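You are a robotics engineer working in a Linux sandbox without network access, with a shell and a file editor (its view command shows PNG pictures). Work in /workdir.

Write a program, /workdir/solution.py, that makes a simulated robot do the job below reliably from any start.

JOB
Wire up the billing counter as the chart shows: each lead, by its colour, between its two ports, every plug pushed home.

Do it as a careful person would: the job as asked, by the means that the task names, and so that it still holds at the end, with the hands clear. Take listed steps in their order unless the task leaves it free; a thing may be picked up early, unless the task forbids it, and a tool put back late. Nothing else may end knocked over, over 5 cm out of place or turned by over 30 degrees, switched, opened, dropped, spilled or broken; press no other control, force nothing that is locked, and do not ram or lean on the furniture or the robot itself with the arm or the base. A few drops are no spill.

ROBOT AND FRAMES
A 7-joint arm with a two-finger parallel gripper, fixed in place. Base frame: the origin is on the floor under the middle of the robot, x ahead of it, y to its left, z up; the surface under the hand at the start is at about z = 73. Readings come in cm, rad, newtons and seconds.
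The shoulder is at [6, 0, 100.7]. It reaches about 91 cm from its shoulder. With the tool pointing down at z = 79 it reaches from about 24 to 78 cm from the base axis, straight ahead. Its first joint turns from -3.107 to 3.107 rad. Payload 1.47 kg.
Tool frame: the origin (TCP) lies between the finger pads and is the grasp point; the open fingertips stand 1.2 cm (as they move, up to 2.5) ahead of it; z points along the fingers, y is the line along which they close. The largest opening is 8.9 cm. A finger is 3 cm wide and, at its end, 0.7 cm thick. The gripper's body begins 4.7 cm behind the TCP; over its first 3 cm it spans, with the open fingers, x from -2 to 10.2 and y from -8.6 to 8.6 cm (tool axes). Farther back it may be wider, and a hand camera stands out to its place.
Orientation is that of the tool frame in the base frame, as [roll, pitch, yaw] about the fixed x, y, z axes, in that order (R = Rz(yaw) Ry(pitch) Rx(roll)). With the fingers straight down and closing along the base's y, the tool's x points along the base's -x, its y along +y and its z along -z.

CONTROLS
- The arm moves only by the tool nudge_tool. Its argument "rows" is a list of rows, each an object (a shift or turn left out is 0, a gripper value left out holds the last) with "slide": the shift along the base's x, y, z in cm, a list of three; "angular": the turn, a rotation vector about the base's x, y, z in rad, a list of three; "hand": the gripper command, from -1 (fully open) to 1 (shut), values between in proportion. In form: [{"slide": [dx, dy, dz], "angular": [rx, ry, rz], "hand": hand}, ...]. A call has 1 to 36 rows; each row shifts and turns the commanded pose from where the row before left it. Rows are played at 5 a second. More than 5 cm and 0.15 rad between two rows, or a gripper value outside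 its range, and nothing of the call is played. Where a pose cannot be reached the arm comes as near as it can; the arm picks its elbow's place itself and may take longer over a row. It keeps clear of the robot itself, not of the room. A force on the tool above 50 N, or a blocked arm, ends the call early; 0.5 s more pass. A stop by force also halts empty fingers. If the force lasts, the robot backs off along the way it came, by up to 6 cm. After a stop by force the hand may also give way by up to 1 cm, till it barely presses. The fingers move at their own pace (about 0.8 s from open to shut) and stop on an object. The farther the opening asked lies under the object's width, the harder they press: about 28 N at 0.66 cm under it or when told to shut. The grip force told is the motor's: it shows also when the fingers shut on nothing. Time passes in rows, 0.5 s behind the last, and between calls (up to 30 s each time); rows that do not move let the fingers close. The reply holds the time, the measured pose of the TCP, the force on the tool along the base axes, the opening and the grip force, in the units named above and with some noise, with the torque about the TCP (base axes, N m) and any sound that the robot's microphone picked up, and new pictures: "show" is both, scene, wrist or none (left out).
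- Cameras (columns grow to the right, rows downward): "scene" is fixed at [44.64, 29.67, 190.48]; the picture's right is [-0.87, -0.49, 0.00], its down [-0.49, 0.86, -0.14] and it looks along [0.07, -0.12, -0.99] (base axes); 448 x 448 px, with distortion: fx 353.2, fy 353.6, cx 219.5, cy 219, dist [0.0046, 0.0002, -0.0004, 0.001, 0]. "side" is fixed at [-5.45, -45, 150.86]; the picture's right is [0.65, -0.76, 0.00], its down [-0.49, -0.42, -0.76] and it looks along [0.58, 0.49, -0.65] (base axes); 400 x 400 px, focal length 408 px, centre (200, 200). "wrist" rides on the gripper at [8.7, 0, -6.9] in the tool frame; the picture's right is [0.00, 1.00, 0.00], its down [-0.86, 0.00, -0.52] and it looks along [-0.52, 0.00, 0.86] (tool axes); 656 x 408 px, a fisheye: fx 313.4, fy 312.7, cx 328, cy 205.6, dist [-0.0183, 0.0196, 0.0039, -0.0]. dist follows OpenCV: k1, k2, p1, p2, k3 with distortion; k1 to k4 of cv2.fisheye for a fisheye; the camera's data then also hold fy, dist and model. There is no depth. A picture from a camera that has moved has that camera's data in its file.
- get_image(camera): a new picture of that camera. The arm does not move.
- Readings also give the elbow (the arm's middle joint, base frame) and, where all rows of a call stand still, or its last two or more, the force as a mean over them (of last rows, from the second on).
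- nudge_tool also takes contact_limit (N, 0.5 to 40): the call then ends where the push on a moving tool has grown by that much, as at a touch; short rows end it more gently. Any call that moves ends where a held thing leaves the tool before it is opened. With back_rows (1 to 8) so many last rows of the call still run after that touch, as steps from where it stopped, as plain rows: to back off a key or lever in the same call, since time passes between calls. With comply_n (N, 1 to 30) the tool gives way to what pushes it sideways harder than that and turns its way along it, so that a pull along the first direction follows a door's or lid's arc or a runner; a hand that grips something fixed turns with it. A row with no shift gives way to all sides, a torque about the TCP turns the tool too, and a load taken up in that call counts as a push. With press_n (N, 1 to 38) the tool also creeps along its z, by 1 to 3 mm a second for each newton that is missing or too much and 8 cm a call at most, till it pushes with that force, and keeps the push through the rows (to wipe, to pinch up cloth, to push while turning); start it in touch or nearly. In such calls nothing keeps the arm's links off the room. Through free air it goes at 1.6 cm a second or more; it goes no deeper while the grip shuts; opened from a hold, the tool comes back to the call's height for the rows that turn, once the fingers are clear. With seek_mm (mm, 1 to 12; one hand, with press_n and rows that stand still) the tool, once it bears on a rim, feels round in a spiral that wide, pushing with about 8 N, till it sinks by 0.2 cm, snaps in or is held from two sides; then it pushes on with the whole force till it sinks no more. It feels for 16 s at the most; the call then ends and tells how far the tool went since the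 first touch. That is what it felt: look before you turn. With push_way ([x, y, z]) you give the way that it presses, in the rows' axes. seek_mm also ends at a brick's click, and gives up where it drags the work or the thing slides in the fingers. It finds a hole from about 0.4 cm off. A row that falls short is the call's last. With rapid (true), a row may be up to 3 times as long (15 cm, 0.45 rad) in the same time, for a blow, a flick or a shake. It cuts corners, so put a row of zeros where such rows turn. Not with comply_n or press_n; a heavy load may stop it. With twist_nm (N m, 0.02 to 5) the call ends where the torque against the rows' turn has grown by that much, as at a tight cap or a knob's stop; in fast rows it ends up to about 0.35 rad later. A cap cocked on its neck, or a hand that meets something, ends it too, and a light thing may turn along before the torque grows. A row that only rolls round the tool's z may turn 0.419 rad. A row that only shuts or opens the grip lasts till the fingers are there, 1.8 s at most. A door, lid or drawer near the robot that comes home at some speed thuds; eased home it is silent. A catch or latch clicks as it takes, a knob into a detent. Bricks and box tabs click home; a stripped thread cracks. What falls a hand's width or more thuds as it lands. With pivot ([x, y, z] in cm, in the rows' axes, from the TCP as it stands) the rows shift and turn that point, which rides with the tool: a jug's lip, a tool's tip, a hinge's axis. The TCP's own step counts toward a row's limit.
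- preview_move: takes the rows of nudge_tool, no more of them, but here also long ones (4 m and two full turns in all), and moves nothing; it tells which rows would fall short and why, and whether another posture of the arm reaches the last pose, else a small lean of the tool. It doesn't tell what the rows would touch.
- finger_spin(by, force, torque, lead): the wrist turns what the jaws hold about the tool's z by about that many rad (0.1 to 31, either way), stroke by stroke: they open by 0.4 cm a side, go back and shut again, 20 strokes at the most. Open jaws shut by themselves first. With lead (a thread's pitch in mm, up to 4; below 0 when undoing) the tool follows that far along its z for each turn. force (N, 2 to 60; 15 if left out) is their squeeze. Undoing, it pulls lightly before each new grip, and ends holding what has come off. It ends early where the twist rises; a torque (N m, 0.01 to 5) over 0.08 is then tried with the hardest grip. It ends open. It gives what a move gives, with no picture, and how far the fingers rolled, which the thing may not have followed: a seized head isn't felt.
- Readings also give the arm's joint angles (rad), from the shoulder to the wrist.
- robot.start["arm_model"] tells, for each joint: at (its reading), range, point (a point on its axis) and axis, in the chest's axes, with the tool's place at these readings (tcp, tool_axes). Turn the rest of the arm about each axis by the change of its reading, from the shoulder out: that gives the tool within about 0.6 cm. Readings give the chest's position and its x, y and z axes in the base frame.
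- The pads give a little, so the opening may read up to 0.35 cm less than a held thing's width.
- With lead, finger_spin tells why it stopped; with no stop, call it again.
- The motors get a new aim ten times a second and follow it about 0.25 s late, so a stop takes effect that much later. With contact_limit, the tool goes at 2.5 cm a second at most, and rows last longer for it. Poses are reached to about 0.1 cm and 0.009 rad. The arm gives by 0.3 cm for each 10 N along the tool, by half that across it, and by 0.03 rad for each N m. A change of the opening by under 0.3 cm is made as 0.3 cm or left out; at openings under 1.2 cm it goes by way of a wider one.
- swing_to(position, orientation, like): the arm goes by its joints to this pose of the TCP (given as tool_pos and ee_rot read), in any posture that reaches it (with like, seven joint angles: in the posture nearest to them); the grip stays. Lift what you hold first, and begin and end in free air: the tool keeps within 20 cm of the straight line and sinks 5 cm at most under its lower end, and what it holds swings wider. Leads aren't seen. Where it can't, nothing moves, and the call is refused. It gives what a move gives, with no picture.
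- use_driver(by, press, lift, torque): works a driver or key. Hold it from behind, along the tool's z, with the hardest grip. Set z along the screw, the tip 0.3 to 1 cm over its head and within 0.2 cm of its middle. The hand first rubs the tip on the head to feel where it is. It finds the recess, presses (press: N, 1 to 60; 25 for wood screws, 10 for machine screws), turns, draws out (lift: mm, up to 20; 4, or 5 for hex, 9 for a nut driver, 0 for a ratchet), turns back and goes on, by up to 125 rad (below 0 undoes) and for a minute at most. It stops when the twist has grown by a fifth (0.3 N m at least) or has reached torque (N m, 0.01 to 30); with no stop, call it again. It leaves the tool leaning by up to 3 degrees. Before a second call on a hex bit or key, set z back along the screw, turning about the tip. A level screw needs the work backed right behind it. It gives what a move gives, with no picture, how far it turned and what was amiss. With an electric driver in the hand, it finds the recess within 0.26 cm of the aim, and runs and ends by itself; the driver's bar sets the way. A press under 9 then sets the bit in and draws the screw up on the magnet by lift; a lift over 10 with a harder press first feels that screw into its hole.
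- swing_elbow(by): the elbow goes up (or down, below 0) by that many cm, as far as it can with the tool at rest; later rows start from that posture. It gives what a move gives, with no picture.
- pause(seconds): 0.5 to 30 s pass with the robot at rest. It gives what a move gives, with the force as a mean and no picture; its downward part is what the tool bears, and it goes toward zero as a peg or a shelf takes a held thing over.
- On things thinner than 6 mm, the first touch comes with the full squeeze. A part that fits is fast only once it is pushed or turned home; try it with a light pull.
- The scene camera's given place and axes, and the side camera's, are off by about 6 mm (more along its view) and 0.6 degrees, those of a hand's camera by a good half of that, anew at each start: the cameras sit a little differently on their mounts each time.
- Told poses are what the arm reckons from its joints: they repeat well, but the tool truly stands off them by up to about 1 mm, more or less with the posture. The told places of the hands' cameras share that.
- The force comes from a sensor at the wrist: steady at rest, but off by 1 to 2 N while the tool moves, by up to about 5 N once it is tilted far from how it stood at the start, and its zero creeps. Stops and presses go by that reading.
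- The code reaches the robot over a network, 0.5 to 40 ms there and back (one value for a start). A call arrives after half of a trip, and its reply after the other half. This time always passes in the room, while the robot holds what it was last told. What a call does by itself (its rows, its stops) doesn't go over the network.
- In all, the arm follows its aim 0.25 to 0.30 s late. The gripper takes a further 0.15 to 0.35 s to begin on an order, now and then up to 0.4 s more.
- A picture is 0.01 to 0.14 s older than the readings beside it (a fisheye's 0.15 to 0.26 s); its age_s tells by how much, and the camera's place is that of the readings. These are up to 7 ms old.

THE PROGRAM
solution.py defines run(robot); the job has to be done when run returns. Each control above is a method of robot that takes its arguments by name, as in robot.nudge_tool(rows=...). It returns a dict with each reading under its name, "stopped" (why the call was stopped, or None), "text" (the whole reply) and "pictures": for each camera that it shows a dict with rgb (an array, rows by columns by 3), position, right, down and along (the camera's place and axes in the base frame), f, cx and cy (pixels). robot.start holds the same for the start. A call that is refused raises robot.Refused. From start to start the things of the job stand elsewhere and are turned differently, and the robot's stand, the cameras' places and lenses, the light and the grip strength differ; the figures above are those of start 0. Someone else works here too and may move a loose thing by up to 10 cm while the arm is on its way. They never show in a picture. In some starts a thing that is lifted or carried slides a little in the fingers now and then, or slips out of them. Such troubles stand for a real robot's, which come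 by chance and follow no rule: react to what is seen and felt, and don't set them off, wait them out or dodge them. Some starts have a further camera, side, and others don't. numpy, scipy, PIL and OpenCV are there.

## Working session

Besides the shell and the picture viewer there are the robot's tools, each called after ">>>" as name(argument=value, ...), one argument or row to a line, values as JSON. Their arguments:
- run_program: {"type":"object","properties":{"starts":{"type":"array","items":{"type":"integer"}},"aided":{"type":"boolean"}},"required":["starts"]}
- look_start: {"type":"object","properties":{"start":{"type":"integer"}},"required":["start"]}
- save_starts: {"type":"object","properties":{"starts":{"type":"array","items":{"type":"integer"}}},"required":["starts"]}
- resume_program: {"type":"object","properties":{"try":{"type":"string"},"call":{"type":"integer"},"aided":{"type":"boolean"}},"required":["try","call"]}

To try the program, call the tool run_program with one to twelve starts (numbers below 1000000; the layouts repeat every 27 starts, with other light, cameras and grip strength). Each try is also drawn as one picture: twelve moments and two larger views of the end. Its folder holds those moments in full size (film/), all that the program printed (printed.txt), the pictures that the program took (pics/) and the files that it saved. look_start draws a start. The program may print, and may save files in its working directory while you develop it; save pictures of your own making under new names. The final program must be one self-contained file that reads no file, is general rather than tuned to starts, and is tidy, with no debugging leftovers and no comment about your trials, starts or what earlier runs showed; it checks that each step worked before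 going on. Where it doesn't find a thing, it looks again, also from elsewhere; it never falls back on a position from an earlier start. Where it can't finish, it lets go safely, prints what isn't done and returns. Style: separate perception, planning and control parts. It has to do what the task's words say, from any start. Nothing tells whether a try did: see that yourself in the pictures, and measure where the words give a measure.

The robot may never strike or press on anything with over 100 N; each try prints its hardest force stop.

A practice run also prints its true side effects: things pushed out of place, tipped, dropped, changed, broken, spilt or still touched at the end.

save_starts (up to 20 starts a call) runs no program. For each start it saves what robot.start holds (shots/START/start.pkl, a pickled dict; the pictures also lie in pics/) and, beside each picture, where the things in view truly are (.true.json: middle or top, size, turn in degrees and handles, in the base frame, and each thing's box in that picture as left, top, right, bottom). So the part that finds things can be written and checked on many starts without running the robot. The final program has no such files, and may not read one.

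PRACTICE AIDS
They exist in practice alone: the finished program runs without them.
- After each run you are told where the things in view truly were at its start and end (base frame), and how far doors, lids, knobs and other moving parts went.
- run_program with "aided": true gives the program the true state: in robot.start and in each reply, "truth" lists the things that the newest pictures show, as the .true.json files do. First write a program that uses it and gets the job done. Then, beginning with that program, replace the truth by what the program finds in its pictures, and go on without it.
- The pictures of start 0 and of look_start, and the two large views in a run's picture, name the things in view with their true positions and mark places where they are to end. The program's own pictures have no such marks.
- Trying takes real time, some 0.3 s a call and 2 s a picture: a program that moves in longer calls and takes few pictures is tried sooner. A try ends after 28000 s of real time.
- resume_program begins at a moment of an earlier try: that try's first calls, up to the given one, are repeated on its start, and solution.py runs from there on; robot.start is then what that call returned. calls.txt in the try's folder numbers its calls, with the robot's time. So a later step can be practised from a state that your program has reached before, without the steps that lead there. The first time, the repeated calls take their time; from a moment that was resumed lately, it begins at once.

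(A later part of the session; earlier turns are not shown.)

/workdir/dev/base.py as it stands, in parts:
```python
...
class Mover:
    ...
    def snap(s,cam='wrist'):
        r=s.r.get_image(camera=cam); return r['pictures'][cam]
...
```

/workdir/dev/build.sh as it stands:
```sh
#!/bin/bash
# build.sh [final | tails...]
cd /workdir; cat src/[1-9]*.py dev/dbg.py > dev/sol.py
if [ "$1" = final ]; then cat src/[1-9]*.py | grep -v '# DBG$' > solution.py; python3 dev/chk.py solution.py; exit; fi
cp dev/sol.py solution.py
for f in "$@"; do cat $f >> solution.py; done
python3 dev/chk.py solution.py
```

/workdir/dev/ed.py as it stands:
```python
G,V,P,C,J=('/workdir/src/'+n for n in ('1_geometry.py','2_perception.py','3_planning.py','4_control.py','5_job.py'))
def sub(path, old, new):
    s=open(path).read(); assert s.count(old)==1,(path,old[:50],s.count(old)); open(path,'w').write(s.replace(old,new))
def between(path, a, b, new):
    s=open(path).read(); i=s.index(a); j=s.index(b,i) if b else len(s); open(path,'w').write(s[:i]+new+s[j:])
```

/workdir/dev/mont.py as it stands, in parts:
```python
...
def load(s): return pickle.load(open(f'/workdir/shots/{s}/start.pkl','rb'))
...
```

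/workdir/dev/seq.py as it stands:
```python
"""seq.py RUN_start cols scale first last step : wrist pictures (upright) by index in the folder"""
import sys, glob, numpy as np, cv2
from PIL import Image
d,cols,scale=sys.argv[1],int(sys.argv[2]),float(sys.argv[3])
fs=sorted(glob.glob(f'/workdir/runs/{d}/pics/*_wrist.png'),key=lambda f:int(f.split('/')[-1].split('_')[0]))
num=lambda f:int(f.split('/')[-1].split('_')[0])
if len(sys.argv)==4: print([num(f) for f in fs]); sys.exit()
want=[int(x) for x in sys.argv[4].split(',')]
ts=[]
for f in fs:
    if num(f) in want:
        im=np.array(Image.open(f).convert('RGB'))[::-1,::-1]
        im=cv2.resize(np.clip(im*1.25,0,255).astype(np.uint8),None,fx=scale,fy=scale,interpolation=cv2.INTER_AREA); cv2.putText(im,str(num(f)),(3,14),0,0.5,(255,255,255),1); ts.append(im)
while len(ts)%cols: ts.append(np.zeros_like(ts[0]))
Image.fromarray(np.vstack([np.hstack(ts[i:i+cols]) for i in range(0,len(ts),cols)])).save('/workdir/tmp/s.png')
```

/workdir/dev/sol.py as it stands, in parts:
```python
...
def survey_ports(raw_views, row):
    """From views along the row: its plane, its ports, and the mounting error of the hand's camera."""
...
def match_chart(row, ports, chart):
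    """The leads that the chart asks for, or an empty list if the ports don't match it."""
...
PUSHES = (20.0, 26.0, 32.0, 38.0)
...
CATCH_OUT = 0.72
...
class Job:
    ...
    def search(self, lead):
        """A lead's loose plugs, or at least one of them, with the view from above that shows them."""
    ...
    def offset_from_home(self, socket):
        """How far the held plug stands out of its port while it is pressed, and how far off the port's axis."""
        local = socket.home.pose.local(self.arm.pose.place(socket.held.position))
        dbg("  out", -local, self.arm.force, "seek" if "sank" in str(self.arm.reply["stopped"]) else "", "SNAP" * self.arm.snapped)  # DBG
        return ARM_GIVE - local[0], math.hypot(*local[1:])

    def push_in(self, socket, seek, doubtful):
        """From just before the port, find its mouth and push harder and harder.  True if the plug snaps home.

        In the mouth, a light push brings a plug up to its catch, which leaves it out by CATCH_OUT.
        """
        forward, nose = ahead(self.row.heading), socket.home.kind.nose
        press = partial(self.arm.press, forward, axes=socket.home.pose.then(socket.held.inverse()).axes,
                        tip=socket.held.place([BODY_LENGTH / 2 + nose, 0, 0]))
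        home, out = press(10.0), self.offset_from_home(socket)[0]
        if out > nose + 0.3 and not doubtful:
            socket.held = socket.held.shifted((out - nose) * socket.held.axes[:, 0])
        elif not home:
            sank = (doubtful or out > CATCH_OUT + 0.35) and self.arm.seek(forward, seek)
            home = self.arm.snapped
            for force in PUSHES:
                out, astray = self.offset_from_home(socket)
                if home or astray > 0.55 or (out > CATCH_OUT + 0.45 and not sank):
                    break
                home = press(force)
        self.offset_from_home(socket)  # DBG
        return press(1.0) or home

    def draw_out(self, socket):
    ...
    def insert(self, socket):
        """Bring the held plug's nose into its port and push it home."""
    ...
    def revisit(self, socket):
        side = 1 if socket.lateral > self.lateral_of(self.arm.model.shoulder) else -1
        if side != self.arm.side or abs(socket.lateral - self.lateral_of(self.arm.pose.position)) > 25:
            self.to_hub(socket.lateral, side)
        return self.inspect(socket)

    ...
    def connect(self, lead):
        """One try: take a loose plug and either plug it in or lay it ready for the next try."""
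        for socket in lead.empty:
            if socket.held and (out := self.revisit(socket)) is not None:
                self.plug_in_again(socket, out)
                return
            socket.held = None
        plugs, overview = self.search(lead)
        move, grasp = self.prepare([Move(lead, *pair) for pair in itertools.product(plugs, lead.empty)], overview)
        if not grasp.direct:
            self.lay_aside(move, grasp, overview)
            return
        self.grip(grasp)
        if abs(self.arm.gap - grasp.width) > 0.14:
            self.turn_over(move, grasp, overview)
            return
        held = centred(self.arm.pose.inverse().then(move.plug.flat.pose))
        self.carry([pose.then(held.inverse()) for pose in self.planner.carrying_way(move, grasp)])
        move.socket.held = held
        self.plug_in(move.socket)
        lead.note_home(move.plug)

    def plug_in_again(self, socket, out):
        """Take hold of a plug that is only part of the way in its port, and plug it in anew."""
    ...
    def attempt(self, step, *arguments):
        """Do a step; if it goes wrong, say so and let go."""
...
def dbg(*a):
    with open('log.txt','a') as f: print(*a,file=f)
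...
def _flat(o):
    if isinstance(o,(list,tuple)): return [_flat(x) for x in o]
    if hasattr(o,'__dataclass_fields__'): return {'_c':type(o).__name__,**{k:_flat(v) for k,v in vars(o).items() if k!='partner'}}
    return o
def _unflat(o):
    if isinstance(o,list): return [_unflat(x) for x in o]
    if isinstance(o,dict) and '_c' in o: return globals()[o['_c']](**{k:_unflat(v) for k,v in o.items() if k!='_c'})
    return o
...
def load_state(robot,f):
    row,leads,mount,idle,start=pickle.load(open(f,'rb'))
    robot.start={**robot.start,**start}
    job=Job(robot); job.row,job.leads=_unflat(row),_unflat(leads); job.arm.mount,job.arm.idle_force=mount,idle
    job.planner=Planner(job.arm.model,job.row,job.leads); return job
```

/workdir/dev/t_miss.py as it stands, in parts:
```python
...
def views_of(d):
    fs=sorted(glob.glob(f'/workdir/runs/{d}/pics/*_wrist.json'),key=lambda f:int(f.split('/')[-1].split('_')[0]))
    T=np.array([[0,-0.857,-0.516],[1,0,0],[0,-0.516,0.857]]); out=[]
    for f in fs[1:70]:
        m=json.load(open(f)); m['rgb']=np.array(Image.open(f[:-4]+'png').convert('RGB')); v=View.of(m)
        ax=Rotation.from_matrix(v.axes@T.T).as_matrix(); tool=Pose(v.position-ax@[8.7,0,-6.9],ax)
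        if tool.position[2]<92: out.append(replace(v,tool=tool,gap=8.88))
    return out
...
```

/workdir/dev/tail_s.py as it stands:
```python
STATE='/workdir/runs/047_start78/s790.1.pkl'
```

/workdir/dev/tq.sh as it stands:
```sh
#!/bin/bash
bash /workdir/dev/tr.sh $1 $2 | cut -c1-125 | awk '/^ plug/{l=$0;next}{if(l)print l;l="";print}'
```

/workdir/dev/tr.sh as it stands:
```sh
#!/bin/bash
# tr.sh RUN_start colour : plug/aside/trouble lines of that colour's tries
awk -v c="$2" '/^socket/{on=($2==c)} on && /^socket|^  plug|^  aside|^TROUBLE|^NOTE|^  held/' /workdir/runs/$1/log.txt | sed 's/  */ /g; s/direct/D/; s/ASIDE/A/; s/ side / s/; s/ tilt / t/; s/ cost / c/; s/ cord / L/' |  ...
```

```bash
cd /workdir; python3 - <<'E'
import glob,collections
d='runs/047_start88'
pics=sorted(int(f.split('/')[-1].split('_')[0]) for f in glob.glob(d+'/pics/*_wrist.json'))[1:]
L=[l for l in open(d+'/log.txt') if l.startswith(('   play','   swing'))]
idx=[i+1 for i,l in enumerate(L) if "'show'" in l]
print(len(pics),len(idx),len(L))
prev=(0,0)
for p,i in zip(pics,idx):
    seg=L[prev[1]:i]; extra=p-prev[0]-(i-prev[1]); sw=sum('swing' in l for l in seg); pr=sum('press_n' in l for l in seg)
    if extra!=sw: print(p,i,extra,sw,pr,end=' | ')
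    prev=(p,i)
print()
k=[i for i,l in enumerate(L) if 'press_n' in l]
import re
t=lambda l:float(re.search(r' t([\d.]+) p',l)[1])
for i in range(k[0]-5,k[0]+8): print(round(t(L[i])-t(L[i-1]),1),L[i][:70].replace('\n',''))
E
awk 'NR>1{printf "%s:%.1f%s ",$1,$2-p,($4=="swing_to"?"S":"")}{p=$2}' runs/049_start109/calls.txt | tr ' ' '\n' | sed -n 245,275p | tr '\n' ' '; echo; awk 'NR>1{printf "%s:%.1f%s ",$1,$2-p,($4=="swing_to"?"S":"")}{p=$2}' runs/049_start110/calls.txt | tr ' ' '\n' | sed -n 345,380p | tr '\n' ' '
```

```text
87 87 421
6 4 1 0 0 | 10 7 1 0 0 | 14 10 1 0 0 | 19 13 2 1 0 | 23 16 1 0 0 | 27 19 1 0 0 | 33 23 2 1 0 | 38 26 2 1 0 | 46 32 0 1 0 | 51 35 2 0 0 | 71 51 4 1 0 | 73 53 0 1 0 | 77 56 1 0 0 | 87 64 2 0 0 | 98 74 1 0 4 | 106 80 1 0 0 | 117 89 2 0 0 | 127 98 1 0 3 | 147 115 2 0 0 | 157 124 1 0 3 | 160 127 0 1 0 | 164 130 1 0 0 | 173 138 1 0 0 | 199 162 1 0 0 | 210 172 1 0 3 | 218 179 0 1 0 | 235 194 2 1 0 | 249 207 1 0 0 | 285 241 0 1 0 | 289 244 1 0 0 | 307 261 1 0 3 | 310 264 0 1 0 | 314 268 0 1 0 | 324 277 1 0 0 | 335 287 1 0 4 | 338 290 0 1 0 | 350 301 1 0 0 | 365 316 0 1 0 | 378 328 1 0 0 | 391 341 0 1 0 | 395 344 1 0 0 | 416 364 1 0 3 | 419 367 0 1 0 | 423 371 0 1 0 | 435 382 1 0 0 | 449 396 0 1 0 | 456 402 1 0 0 | 466 412 0 1 0 | 475 420 1 0 0 | 
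1.7    play 2 {'contact_limit': 6.0} t191.2 p[33.26 47.08 80.79] q[ 1.03  
4.6    play 5 {'contact_limit': 6.0} t195.8 p[26.61 54.35 80.84] q[ 1.21  
1.9    play 2 {'contact_limit': 6.0} t197.7 p[28.75 56.41 79.34] q[ 1.18  
1.4    play 4 {'contact_limit': 10, 'show': 'wrist'} t199.1 p[28.74 56.4  
1.7    play 5 {'contact_limit': 8} t200.8 p[30.46 58.   79.35] q[ 1.15  0.
2.2    play 8 {'press_n': 10.0, 'push_way': [0.7069156285000775, 0.7072978
2.2    play 8 {'press_n': 20.0, 'push_way': [0.7069156285000775, 0.7072978
2.2    play 8 {'press_n': 26.0, 'push_way': [0.7069156285000775, 0.7072978
2.3    play 8 {'press_n': 1.0, 'push_way': [0.7069156285000775, 0.70729788
1.6    play 1 {} t211.3 p[31.24 58.83 79.28] q[ 1.15  0.63  0.04  1.76 -0.
1.6    play 3 {'contact_limit': 5.0} t212.9 p[30.99 58.34 81.96] q[ 1.15  
3.4    play 2 {'contact_limit': 5.0} t216.3 p[30.98 58.33 89.05] q[ 1.11  
1.7    play 1 {'contact_limit': 5.0} t218.0 p[29.33 56.94 90.47] q[ 1.17  
246:2.1 247:2.1 248:1.5 249:3.6 250:1.6 251:1.4 252:7.6 253:6.9S 254:1.4 255:8.4S 256:1.6 257:6.2 258:3.9 259:2.2 260:1.8 261:1.4 262:1.4 263:4.4 264:4.4 265:1.9 266:1.3 267:1.8 268:2.2 269:2.2 270:2.2 271:1.2 272:1.5 273:1.9 274:1.4 275:7.6 276:2.7S 
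346:1.6 347:2.2 348:2.1 349:2.2 350:1.1 351:1.5 352:0.9 353:1.5 354:1.3 355:7.6 356:6.3S 357:1.3 358:2.1 359:5.9 360:5.8 361:1.4 362:1.1 363:1.8 364:1.1 365:1.3 366:1.4 367:0.9 368:0.9 369:0.9 370:1.2 371:1.3 372:1.7 373:4.1 374:1.3 375:3.0 376:1.6 377:0.8 378:1.2 379:1.1 380:5.7 381:5.8 
```

```bash
cd /workdir; cat > tmp/probe.py <<'E'
def show(robot, tag, r):
    print(tag, r["time_s"], r["tool_pos"], r["force"], r["finger_gap"], r["text"].split("chest axes")[1].split("\n")[1:3])
    t = robot.get_image(camera="scene").get("truth") or []
    t = t if isinstance(t, list) else t.get("things", t)
    print("   ", [{k: v for k, v in x.items() if k in ("middle", "turn", "turned")} for x in t if "red plug" in str(x)])


def press(robot, n):
    return robot.nudge_tool(rows=[{"slide": [0.01, 0, 0]}] * 8, press_n=n, push_way=[1, 0, 0], comply_n=2)


def run(robot):
    show(robot, "as it was", robot.start)
    show(robot, "1 N", press(robot, 1.0))
    show(robot, "20 N", press(robot, 20.0))
    show(robot, "28 N", press(robot, 28.0))
    show(robot, "1 N", press(robot, 1.0))
    show(robot, "open", robot.nudge_tool(rows=[{"hand": 0.46}]))
    show(robot, "up", robot.nudge_tool(rows=[{"slide": [-0.3, 0, 1.0]}] * 4))
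E
cp tmp/probe.py solution.py
```

```text
(no output)
```

>>> resume_program(
  try="049_start109",
  call=269,
  aided=true,
)

```text
start 109: the program ran to its end; ended at 815 s after 13 calls; force stops 0; side effects: none; picture: runs/050_start109/film.png
truly, at the start (base frame, cm): yellow lead middle [43.4, 57.9, 73.3]; yellow plug middle [57.7, 58.4, 73.7], turned -103.0 degrees; yellow plug middle [56.1, 51.4, 73.7], turned -102.0 degrees; blue lead middle [38.5, 47.8, 73.3]; blue plug middle [51.5, 42.4, 73.6], turned -127.0 degrees; blue plug middle [47.1, 36.6, 73.6], turned -127.0 degrees; purple lead middle [38.6, 31.7, 73.3]; purple plug middle [52.0, 27.4, 73.6], turned -123.0 degrees; purple plug middle [48.1, 21.3, 73.6], turned -123.0 degrees; green lead middle [38.4, 14.4, 73.3]; green plug middle [52.6, 13.1, 73.7], turned -110.0 degrees; green plug middle [50.2, 6.3, 73.7], turned -110.0 degrees; red lead middle [38.6, -3.8, 73.3]; red plug middle [52.5, -5.8, 73.7], turned -113.0 degrees; red plug middle [49.7, -12.4, 73.7], turned -113.0 degrees; orange lead middle [43.0, -17.8, 73.3]
truly, at the end (base frame, cm): yellow lead middle [43.4, 57.9, 73.3]; yellow plug middle [57.7, 58.4, 73.7], turned -103.0 degrees; yellow plug middle [56.1, 51.4, 73.7], turned -102.0 degrees; blue lead middle [38.5, 47.8, 73.3]; blue plug middle [51.5, 42.4, 73.6], turned -127.0 degrees; blue plug middle [47.1, 36.6, 73.6], turned -127.0 degrees; purple lead middle [47.5, 24.4, 76.7]; purple plug middle [59.9, 34.5, 76.9], turned -88.0 degrees; purple plug middle [59.9, 16.0, 83.3], turned -90.0 degrees; green lead middle [46.6, -2.7, 74.8]; green plug middle [60.1, 1.8, 77.0], turned -90.0 degrees; green plug middle [60.1, -6.5, 77.0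], turned -90.0 degrees; red lead middle [50.0, -7.8, 76.6]; red plug middle [60.0, 7.6, 83.4], turned -89.0 degrees; red plug middle [59.8, -24.4, 76.9], turned -91.0 degrees; orange lead middle [48.1, 0.1, 77.0]
as it was 803.6 [58.84, 7.5, 85.7] [-18.3, 0.1, 1.8] 1.4 ['heard: snap']
    [{}, {}]
1 N 805.8 [58.81, 7.49, 85.61] [1.0, 0.4, -2.7] 1.4 []
    [{}, {}]
20 N 808.1 [58.85, 7.5, 85.66] [-20.4, 0.6, 1.9] 1.4 []
    [{}, {}]
28 N 810.3 [58.88, 7.51, 85.7] [-25.3, 0.0, 0.1] 1.4 []
    [{}, {}]
1 N 812.5 [58.82, 7.49, 85.62] [0.0, -1.5, -2.6] 1.4 []
    [{}, {}]
open 814.0 [58.73, 7.52, 85.63] [0.2, 0.3, -0.2] 2.42 []
    [{}, {}]
up 815.4 [57.55, 7.55, 89.62] [-0.2, 0.2, 0.1] 2.42 []
    [{}, {}]
```

```bash
cd /workdir; cp dev/final_049.py solution.py
```

```text
(no output)
```

```bash
cd /workdir; awk 'NR>1{printf "%s:%.1f%s ",$1,$2-p,($4=="swing_to"?"S":"")}{p=$2}' runs/049_start109/calls.txt | tr ' ' '\n' | sed -n 236,250p | tr '\n' ' '; sed -i 's/print("   ", .*/print("   ", [str(x)[:90] for x in t if "red plug" in str(x)])/' tmp/probe.py; cp tmp/probe.py solution.py
```

```text
237:1.4 238:1.4 239:1.8 240:5.8 241:1.8 242:1.4 243:1.8 244:2.2 245:2.2 246:2.1 247:2.1 248:1.5 249:3.6 250:1.6 251:1.4 
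```

>>> resume_program(
  try="049_start109",
  call=246,
  aided=true,
)

```text
start 109: the program ran to its end; ended at 745 s after 13 calls; force stops 0; side effects: none; picture: runs/051_start109/film.png
truly, at the start (base frame, cm): yellow lead middle [43.4, 57.9, 73.3]; yellow plug middle [57.7, 58.4, 73.7], turned -103.0 degrees; yellow plug middle [56.1, 51.4, 73.7], turned -102.0 degrees; blue lead middle [38.5, 47.8, 73.3]; blue plug middle [51.5, 42.4, 73.6], turned -127.0 degrees; blue plug middle [47.1, 36.6, 73.6], turned -127.0 degrees; purple lead middle [38.6, 31.7, 73.3]; purple plug middle [52.0, 27.4, 73.6], turned -123.0 degrees; purple plug middle [48.1, 21.3, 73.6], turned -123.0 degrees; green lead middle [38.4, 14.4, 73.3]; green plug middle [52.6, 13.1, 73.7], turned -110.0 degrees; green plug middle [50.2, 6.3, 73.7], turned -110.0 degrees; red lead middle [38.6, -3.8, 73.3]; red plug middle [52.5, -5.8, 73.7], turned -113.0 degrees; red plug middle [49.7, -12.4, 73.7], turned -113.0 degrees; orange lead middle [43.0, -17.8, 73.3]
truly, at the end (base frame, cm): yellow lead middle [43.4, 57.9, 73.3]; yellow plug middle [57.7, 58.4, 73.7], turned -103.0 degrees; yellow plug middle [56.1, 51.4, 73.7], turned -102.0 degrees; blue lead middle [38.5, 47.8, 73.3]; blue plug middle [51.5, 42.4, 73.6], turned -127.0 degrees; blue plug middle [47.1, 36.6, 73.6], turned -127.0 degrees; purple lead middle [47.5, 24.4, 76.7]; purple plug middle [59.9, 34.5, 76.9], turned -88.0 degrees; purple plug middle [59.9, 16.0, 83.3], turned -90.0 degrees; green lead middle [47.2, -5.3, 74.7]; green plug middle [60.1, 1.8, 77.0], turned -90.0 degrees; green plug middle [60.1, -6.5, 77.0], turned -90.0 degrees; red lead middle [44.5, -12.8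, 74.1]; red plug middle [53.4, -2.1, 73.7], turned -100.0 degrees; red plug middle [60.0, -24.4, 77.0], turned -91.0 degrees; orange lead middle [48.2, 0.2, 76.9]
as it was 732.4 [58.62, -24.6, 79.18] [-3.1, 0.3, -3.1] 1.4 []
    ["{'name': 'red plug', 'centre': [53.4, -2.1, 73.7], 'size': [1.4, 1.4, 5.0], 'yaw': -100.0,", "{'name': 'red plug', 'centre': [59.8, -24.5, 76.9], 'size': [1.4, 1.4, 5.0], 'yaw': -91.0,"]
1 N 734.7 [58.61, -24.6, 79.16] [-0.8, 0.1, -0.8] 1.4 []
    ["{'name': 'red plug', 'centre': [53.4, -2.1, 73.7], 'size': [1.4, 1.4, 5.0], 'yaw': -100.0,", "{'name': 'red plug', 'centre': [59.8, -24.5, 76.9], 'size': [1.4, 1.4, 5.0], 'yaw': -91.0,"]
20 N 736.9 [58.85, -24.62, 79.27] [-20.4, 1.0, 3.1] 1.4 []
    ["{'name': 'red plug', 'centre': [53.4, -2.1, 73.7], 'size': [1.4, 1.4, 5.0], 'yaw': -100.0,", "{'name': 'red plug', 'centre': [60.0, -24.5, 77.0], 'size': [1.4, 1.4, 5.0], 'yaw': -90.0,"]
28 N 739.1 [58.87, -24.63, 79.29] [-28.4, 0.8, 1.6] 1.4 []
    ["{'name': 'red plug', 'centre': [53.4, -2.1, 73.7], 'size': [1.4, 1.4, 5.0], 'yaw': -100.0,", "{'name': 'red plug', 'centre': [60.0, -24.5, 77.0], 'size': [1.4, 1.4, 5.0], 'yaw': -90.0,"]
1 N 741.4 [58.79, -24.57, 79.21] [0.3, -2.1, -5.3] 1.4 []
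    ["{'name': 'red plug', 'centre': [53.4, -2.1, 73.7], 'size': [1.4, 1.4, 5.0], 'yaw': -100.0,", "{'name': 'red plug', 'centre': [60.0, -24.5, 77.0], 'size': [1.4, 1.4, 5.0], 'yaw': -91.0,"]
open 743.4 [58.8, -24.57, 79.22] [-0.2, 0.1, -0.2] 2.42 []
    ["{'name': 'red plug', 'centre': [53.4, -2.1, 73.7], 'size': [1.4, 1.4, 5.0], 'yaw': -100.0,", "{'name': 'red plug', 'centre': [60.0, -24.4, 77.0], 'size': [1.4, 1.4, 5.0], 'yaw': -91.0,"]
up 744.9 [57.58, -24.6, 83.38] [-0.3, 0.0, -0.1] 2.42 []
    ["{'name': 'red plug', 'centre': [53.4, -2.1, 73.7], 'size': [1.4, 1.4, 5.0], 'yaw': -100.0,", "{'name': 'red plug', 'centre': [60.0, -24.4, 77.0], 'size': [1.4, 1.4, 5.0], 'yaw': -91.0,"]
```

```bash
cd /workdir; cp dev/final_049.py solution.py
```

```text
(no output)
```

```bash
cd /workdir; cmp solution.py dev/final_049.py && echo same; python3 - <<'E'
import glob,json
fs=sorted(glob.glob('runs/049_start100/pics/*_wrist.json'),key=lambda f:int(f.split('/')[-1].split('_')[0]))
print(' '.join(f"{f.split('/')[-1][:3]}:{json.load(open(f))['position'][1]:.0f}/{json.load(open(f))['position'][2]:.0f}" for f in fs[16:100]))
E
```

```text
same
029:61/93 034:5/118 038:25/104 041:5/104 044:-15/104 047:21/104 051:27/87 065:44/84 078:44/93 082:18/104 088:28/87 098:14/90 107:14/94 111:10/104 114:6/87 122:6/87 130:6/87 137:6/86 148:6/90 158:3/94 162:13/104 165:13/87 177:24/84 183:24/85 190:24/85 200:24/94 203:24/91 211:24/93 215:24/91 224:24/93 227:24/91 236:24/94 239:24/91 247:24/93 250:24/91 259:-17/104 262:-18/87 281:-17/104 283:43/104 286:36/87 296:10/90 305:10/93 308:45/104 313:35/87 322:35/84 332:34/93 336:-4/104 340:-3/87 349:-17/84 360:-12/94 363:2/104 366:9/87 378:11/104 382:6/89 383:7/85 393:8/104 397:6/89 411:11/104 415:3/87 425:-8/84 436:-8/93 440:-29/104 444:-19/85 452:2/89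 461:3/94 464:-32/104 467:-24/87 475:-23/84 488:-23/94 491:-18/104 494:-21/87 502:-35/84 515:-35/93 518:-13/104 521:-19/87 531:-2/90 540:-3/94 544:24/94 547:24/91 554:24/94 557:24/91 564:24/94 567:24/91 575:24/93
```

```bash
cd /workdir; python3 dev/seq.py 049_start100 3 0.7 047,082,111,122,162,177,190,200,203
```

```text
(no output)
```

View /workdir/tmp/s.png

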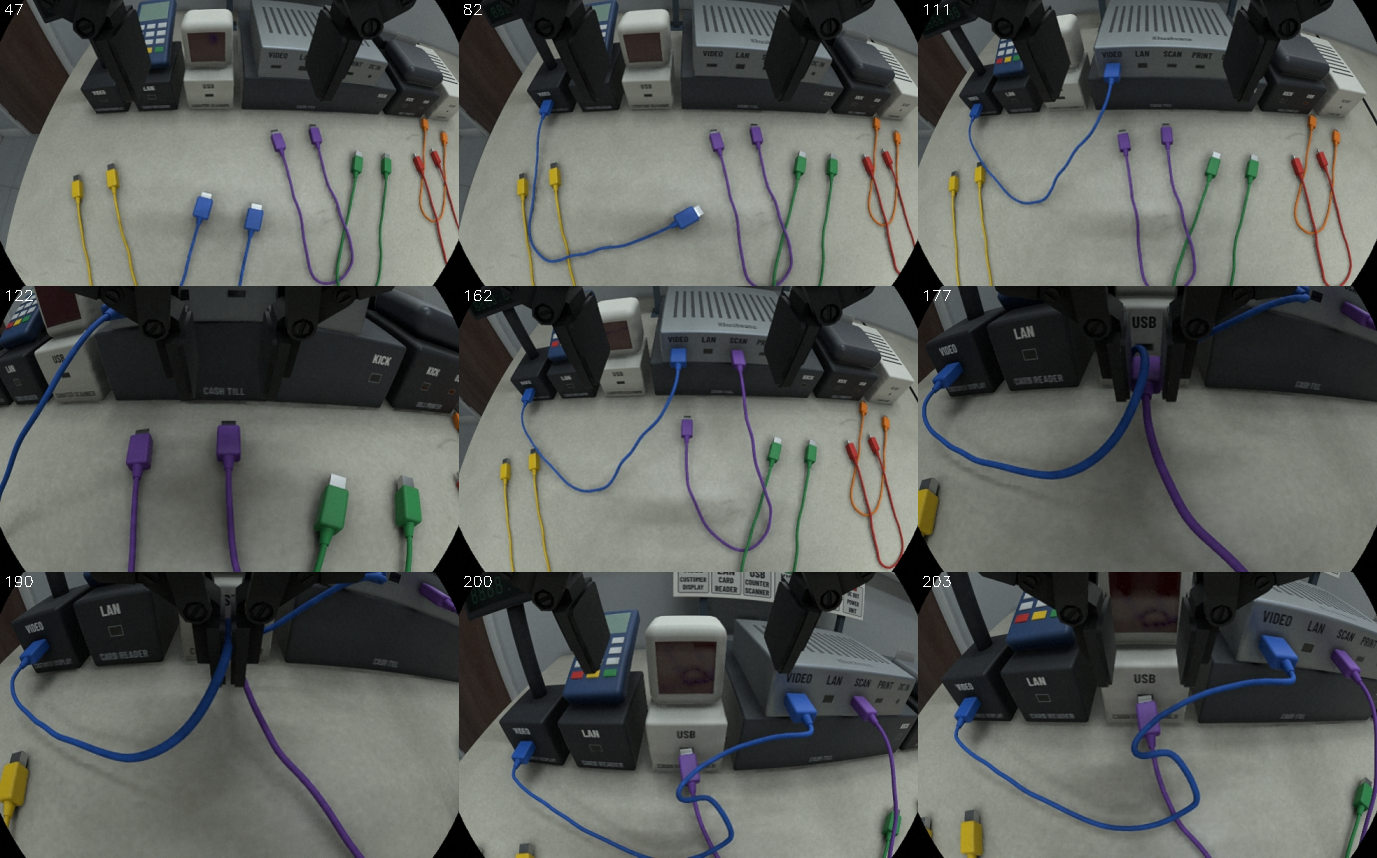

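```bash
cd /workdir/dev; python3 - <<'E'
from ed import *
sub(J,'''        In the mouth, a light push brings a plug up to its catch, which leaves it out by CATCH_OUT.
        """''','''        In the mouth, a light push brings a plug up to its catch, which leaves it out by CATCH_OUT.  The catch
        takes a little before the end of the way, so one more push follows the snap.
        """''')
sub(J,'''        home, out = press(10.0), self.offset_from_home(socket)[0]
''','''        home, out, force = press(10.0), self.offset_from_home(socket)[0], PUSHES[0]
''')
sub(J,'''            for force in PUSHES:
                out, astray = self.offset_from_home(socket)
                if home or astray > 0.55 or (out > CATCH_OUT + 0.45 and not sank):
                    break
                home = press(force)
        self.offset_from_home(socket)  # DBG
        return press(1.0) or home
''','''            for harder in PUSHES:
                out, astray = self.offset_from_home(socket)
                if home or astray > 0.55 or (out > CATCH_OUT + 0.45 and not sank):
                    break
                home, force = press(harder), harder
        self.offset_from_home(socket)  # DBG
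        if not (home or press(1.0)):
            return False
        press(force)
        self.offset_from_home(socket)  # DBG
        press(1.0)
        return True
''')
sub(J,'''        """One try: take a loose plug and either plug it in or lay it ready for the next try."""
        for socket in lead.empty:
            if socket.held and (out := self.revisit(socket)) is not None:
                self.plug_in_again(socket, out)
                return
            socket.held = None
''','''        """One try: take a loose plug and either plug it in or lay it ready for the next try.

        A plug that was left in the mouth of its port is gripped there, or at every third try drawn out by its cord.
        """
        for socket in lead.empty:
            if socket.held and lead.tries % 3:
                if (out := self.revisit(socket)) is not None:
                    self.plug_in_again(socket, out)
                    return
                socket.held = None
''')
E
cd /workdir; bash dev/build.sh; cat > tmp/mk.py <<'E'
import sys,pickle,glob
sys.path.insert(0,'/workdir/dev')
from t_miss import *
fs=sorted(glob.glob('/workdir/runs/047_start73/s*.pkl'),key=lambda f:float(f.split('/s')[-1][:-4]))
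row,leads,mount,idle,start=pickle.load(open(fs[0],'rb')); late=sol._unflat(pickle.load(open(fs[-1],'rb'))[1])
row,leads=sol._unflat(row),sol._unflat(leads)
views=views_of('049_start100')[:16]
r2,ports,m2=survey_ports(views,row); print(len(ports),m2,mount,r2,row)
chart=[['blue','yellow','purple','orange','red'],['blue','yellow','purple','green','green','orange','red']]
new=match_chart(r2,ports,chart); print([l.colour for l in new])
for l in new:
    o=[x for x in late if x.colour==l.colour][0]
    for s,t in zip(l.sockets,o.sockets):
        if l.colour in('blue','purple'): s.held=t.held; s.seated=not(l.colour=='purple' and s is l.sockets[0])
pickle.dump((sol._flat(r2),sol._flat(new),m2,np.zeros(3),start),open('/workdir/tmp/s100.pkl','wb'))
E
python3 tmp/mk.py; awk 'NR>1{printf "%s:%.1f%s ",$1,$2-p,($4=="swing_to"?"S":"")}{p=$2}' runs/049_start100/calls.txt | tr ' ' '\n' | sed -n 165,235p | tr '\n' ' '
```

```text
unused ['load_state']
12 [ 0.04  0.02  0.42  0.   -0.01  0.  ] [ 0.2   0.27  0.25 -0.    0.   -0.  ] Row(heading=np.float64(0.0005370633016251765), distance=56.40525512998643, table_z=73.0) Row(heading=np.float64(0.0005174429620105508), distance=56.487683183029766, table_z=73.0)
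['blue', 'yellow', 'purple', 'orange', 'red', 'green']
166:1.8 167:1.7 168:0.9 169:1.8 170:1.1 171:4.2 172:1.7 173:1.4 174:1.5 175:1.1 176:2.5 177:1.8 178:1.6 179:1.0 180:0.9 181:1.4 182:1.3 183:4.2 184:1.7 185:1.4 186:1.7 187:1.2 188:2.4 189:1.9 190:1.7 191:0.9 192:1.2 193:1.3 194:4.2 195:1.7 196:1.4 197:1.7 198:1.1 199:2.4 200:1.8 201:1.8 202:1.1 203:1.4 204:4.1 205:1.8 206:1.3 207:1.7 208:1.1 209:2.5 210:1.8 211:1.7 212:1.3 213:1.4 214:4.2 215:6.2 216:6.6S 217:1.3 218:3.3 219:4.2 220:3.9 221:3.6 222:1.7 223:0.9 224:1.0 225:0.9 226:1.4 227:1.5 228:1.0 229:2.9 230:0.7 231:1.6 232:1.2 233:1.3 234:1.4 235:4.9 236:4.6 
```

```bash
cd /workdir; echo "STATE='/workdir/tmp/s100.pkl'" > dev/tail_s.py; cat > tmp/tail_y.py <<'E'

def run(robot):
    job=load_state(robot,STATE)
    lead=[l for l in job.leads if l.colour=='purple'][0]; lead.tries=2
    while lead.empty and lead.tries<11:
        lead.tries+=1; dbg("socket", lead.colour, len(lead.empty), "try", lead.tries, job.arm.reply["time_s"])
        job.attempt(job.connect,lead)
E
bash dev/build.sh dev/tail_s.py tmp/tail_y.py
```

```text
(no output)
```

>>> resume_program(
  try="049_start100",
  call=173,
)

```text
start 100: the program ran to its end; ended at 785 s after 109 calls; force stops 0; side effects: none; picture: runs/052_start100/film.png
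truly, at the start (base frame, cm): yellow lead middle [28.3, 38.6, 73.3]; yellow plug middle [40.1, 46.6, 73.7], turned -70.0 degrees; yellow plug middle [42.6, 39.9, 73.7], turned -70.0 degrees; blue lead middle [24.5, 24.6, 73.3]; blue plug middle [38.6, 24.9, 73.6], turned -104.0 degrees; blue plug middle [36.9, 17.9, 73.6], turned -104.0 degrees; purple lead middle [36.5, 7.8, 73.4]; purple plug middle [49.3, 13.3, 73.6], turned -79.0 degrees; purple plug middle [50.6, 6.4, 73.6], turned -88.0 degrees; green lead middle [31.6, 0.8, 73.4]; green plug middle [44.9, -0.5, 73.7], turned -113.0 degrees; green plug middle [44.3, -7.2, 73.7], turned -112.0 degrees; red lead middle [31.1, -21.7, 73.4]; red plug middle [44.2, -17.0, 73.7], turned -85.0 degrees; red plug middle [45.2, -24.2, 73.7], turned -86.0 degrees; orange lead middle [40.8, -21.5, 73.3]
truly, at the end (base frame, cm): yellow lead middle [28.3, 38.6, 73.3]; yellow plug middle [40.1, 46.6, 73.7], turned -70.0 degrees; yellow plug middle [42.6, 39.9, 73.7], turned -70.0 degrees; blue lead middle [49.6, 27.8, 76.9]; blue plug middle [54.8, 44.4, 77.0], turned -86.0 degrees; blue plug middle [54.9, 14.5, 83.3], turned -94.0 degrees; purple lead middle [42.7, 13.6, 76.6]; purple plug middle [54.9, 24.5, 77.0], turned -90.0 degrees; purple plug middle [54.9, 6.1, 83.3], turned -91.0 degrees; green lead middle [34.1, 4.9, 73.4]; green plug middle [46.2, 1.3, 73.7], turned -136.0 degrees; green plug middle [44.3, -7.1, 73.7], turned -121.0 degrees; red lead middle [31.1, -21.7, 73.4]; red plug middle [44.2, -17.0, 73.7], turned -85.0 degrees; red plug middle [45.2, -24.2, 73.7], turned -86.0 degrees; orange lead middle [40.8, -21.5, 73.3]
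Setback: the fingers could not slide to the plug.
```

```bash
cd /workdir; bash dev/build.sh final; bash dev/tq.sh 052_start100 purple | head -50; grep "^  out" runs/052_start100/log.txt | tail -5
```

```text
socket purple 1 try 3 486.7
 plug [-0.07 25.24] 0.23 0.0 L36 -> 24 A c14.9 at -15.0 w0.4 o1.6 s-1 t0.00 k 2
 aside to [-7. 26.4] -0.17 c64.8 turn 0.0 DRAG
socket purple 1 try 4 531.2
 plug [-7.85 24.35] 0.39 0.92 L36 -> 24 D c8.0 at -0.4 w1.8 o3.4 s1 t0.43 DETOUR-0.4 SIDE1.2 k 9
TROUBLE the fingers could not slide to the plug
socket purple 1 try 5 615.9
 plug [-7.22 24.24] 0.62 0.88 L36 -> 24 A c11.4 at -0.4 w1.8 o3.4 s-1 t0.43 DETOUR-0.4 SIDE-1.2 k 13
 aside to [-12. 33.4] 0.99 c13.5 turn 0.02 
socket purple 1 try 6 713.4
 plug [-12.01 33.34] 0.99 0.91 L36 -> 24 D c7.4 at -0.4 w1.8 o2.7 s1 t0.43 DETOUR-4.0 k 15
 held [-0.03 0.01] drop 0.03 pitch 0.01 fit 0.86 port [-0. 0.] 0.92 k 16
  out [0.55 0.01 0.01] [-9.1 -0.4  1.2]  
  out [0.55 0.01 0.01] [-9.1 -0.4  1.2]  
  out [-0.01 -0.03  0.02] [-17.6  -0.9   1.5]  SNAP
  out [-0.01 -0.03  0.02] [-17.6  -0.9   1.5]  SNAP
  out [-0.02 -0.02  0.04] [-21.7  -2.1   3.6]  
```

```bash
cd /workdir; bash dev/build.sh final; awk 'length>120' solution.py | wc -l; grep -nE "dbg|keep\(|keep_state|pickle|open\(|truth|DBG|STATE" solution.py; sed -n '/def push_in/,/def draw_out/p' solution.py; cp solution.py dev/final_053.py; rm -rf dev/src_053; cp -r src dev/src_053
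```

```text
0
    def push_in(self, socket, seek, doubtful):
        """From just before the port, find its mouth and push harder and harder.  True if the plug snaps home.

        In the mouth, a light push brings a plug up to its catch, which leaves it out by CATCH_OUT.  The catch
        takes a little before the end of the way, so one more push follows the snap.
        """
        forward, nose = ahead(self.row.heading), socket.home.kind.nose
        press = partial(self.arm.press, forward, axes=socket.home.pose.then(socket.held.inverse()).axes,
                        tip=socket.held.place([BODY_LENGTH / 2 + nose, 0, 0]))
        home, out, force = press(10.0), self.offset_from_home(socket)[0], PUSHES[0]
        if out > nose + 0.3 and not doubtful:
            socket.held = socket.held.shifted((out - nose) * socket.held.axes[:, 0])
        elif not home:
            sank = (doubtful or out > CATCH_OUT + 0.35) and self.arm.seek(forward, seek)
            home = self.arm.snapped
            for harder in PUSHES:
                out, astray = self.offset_from_home(socket)
                if home or astray > 0.55 or (out > CATCH_OUT + 0.45 and not sank):
                    break
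                home, force = press(harder), harder
        if not (home or press(1.0)):
            return False
        press(force)
        press(1.0)
        return True

    def draw_out(self, socket):
```

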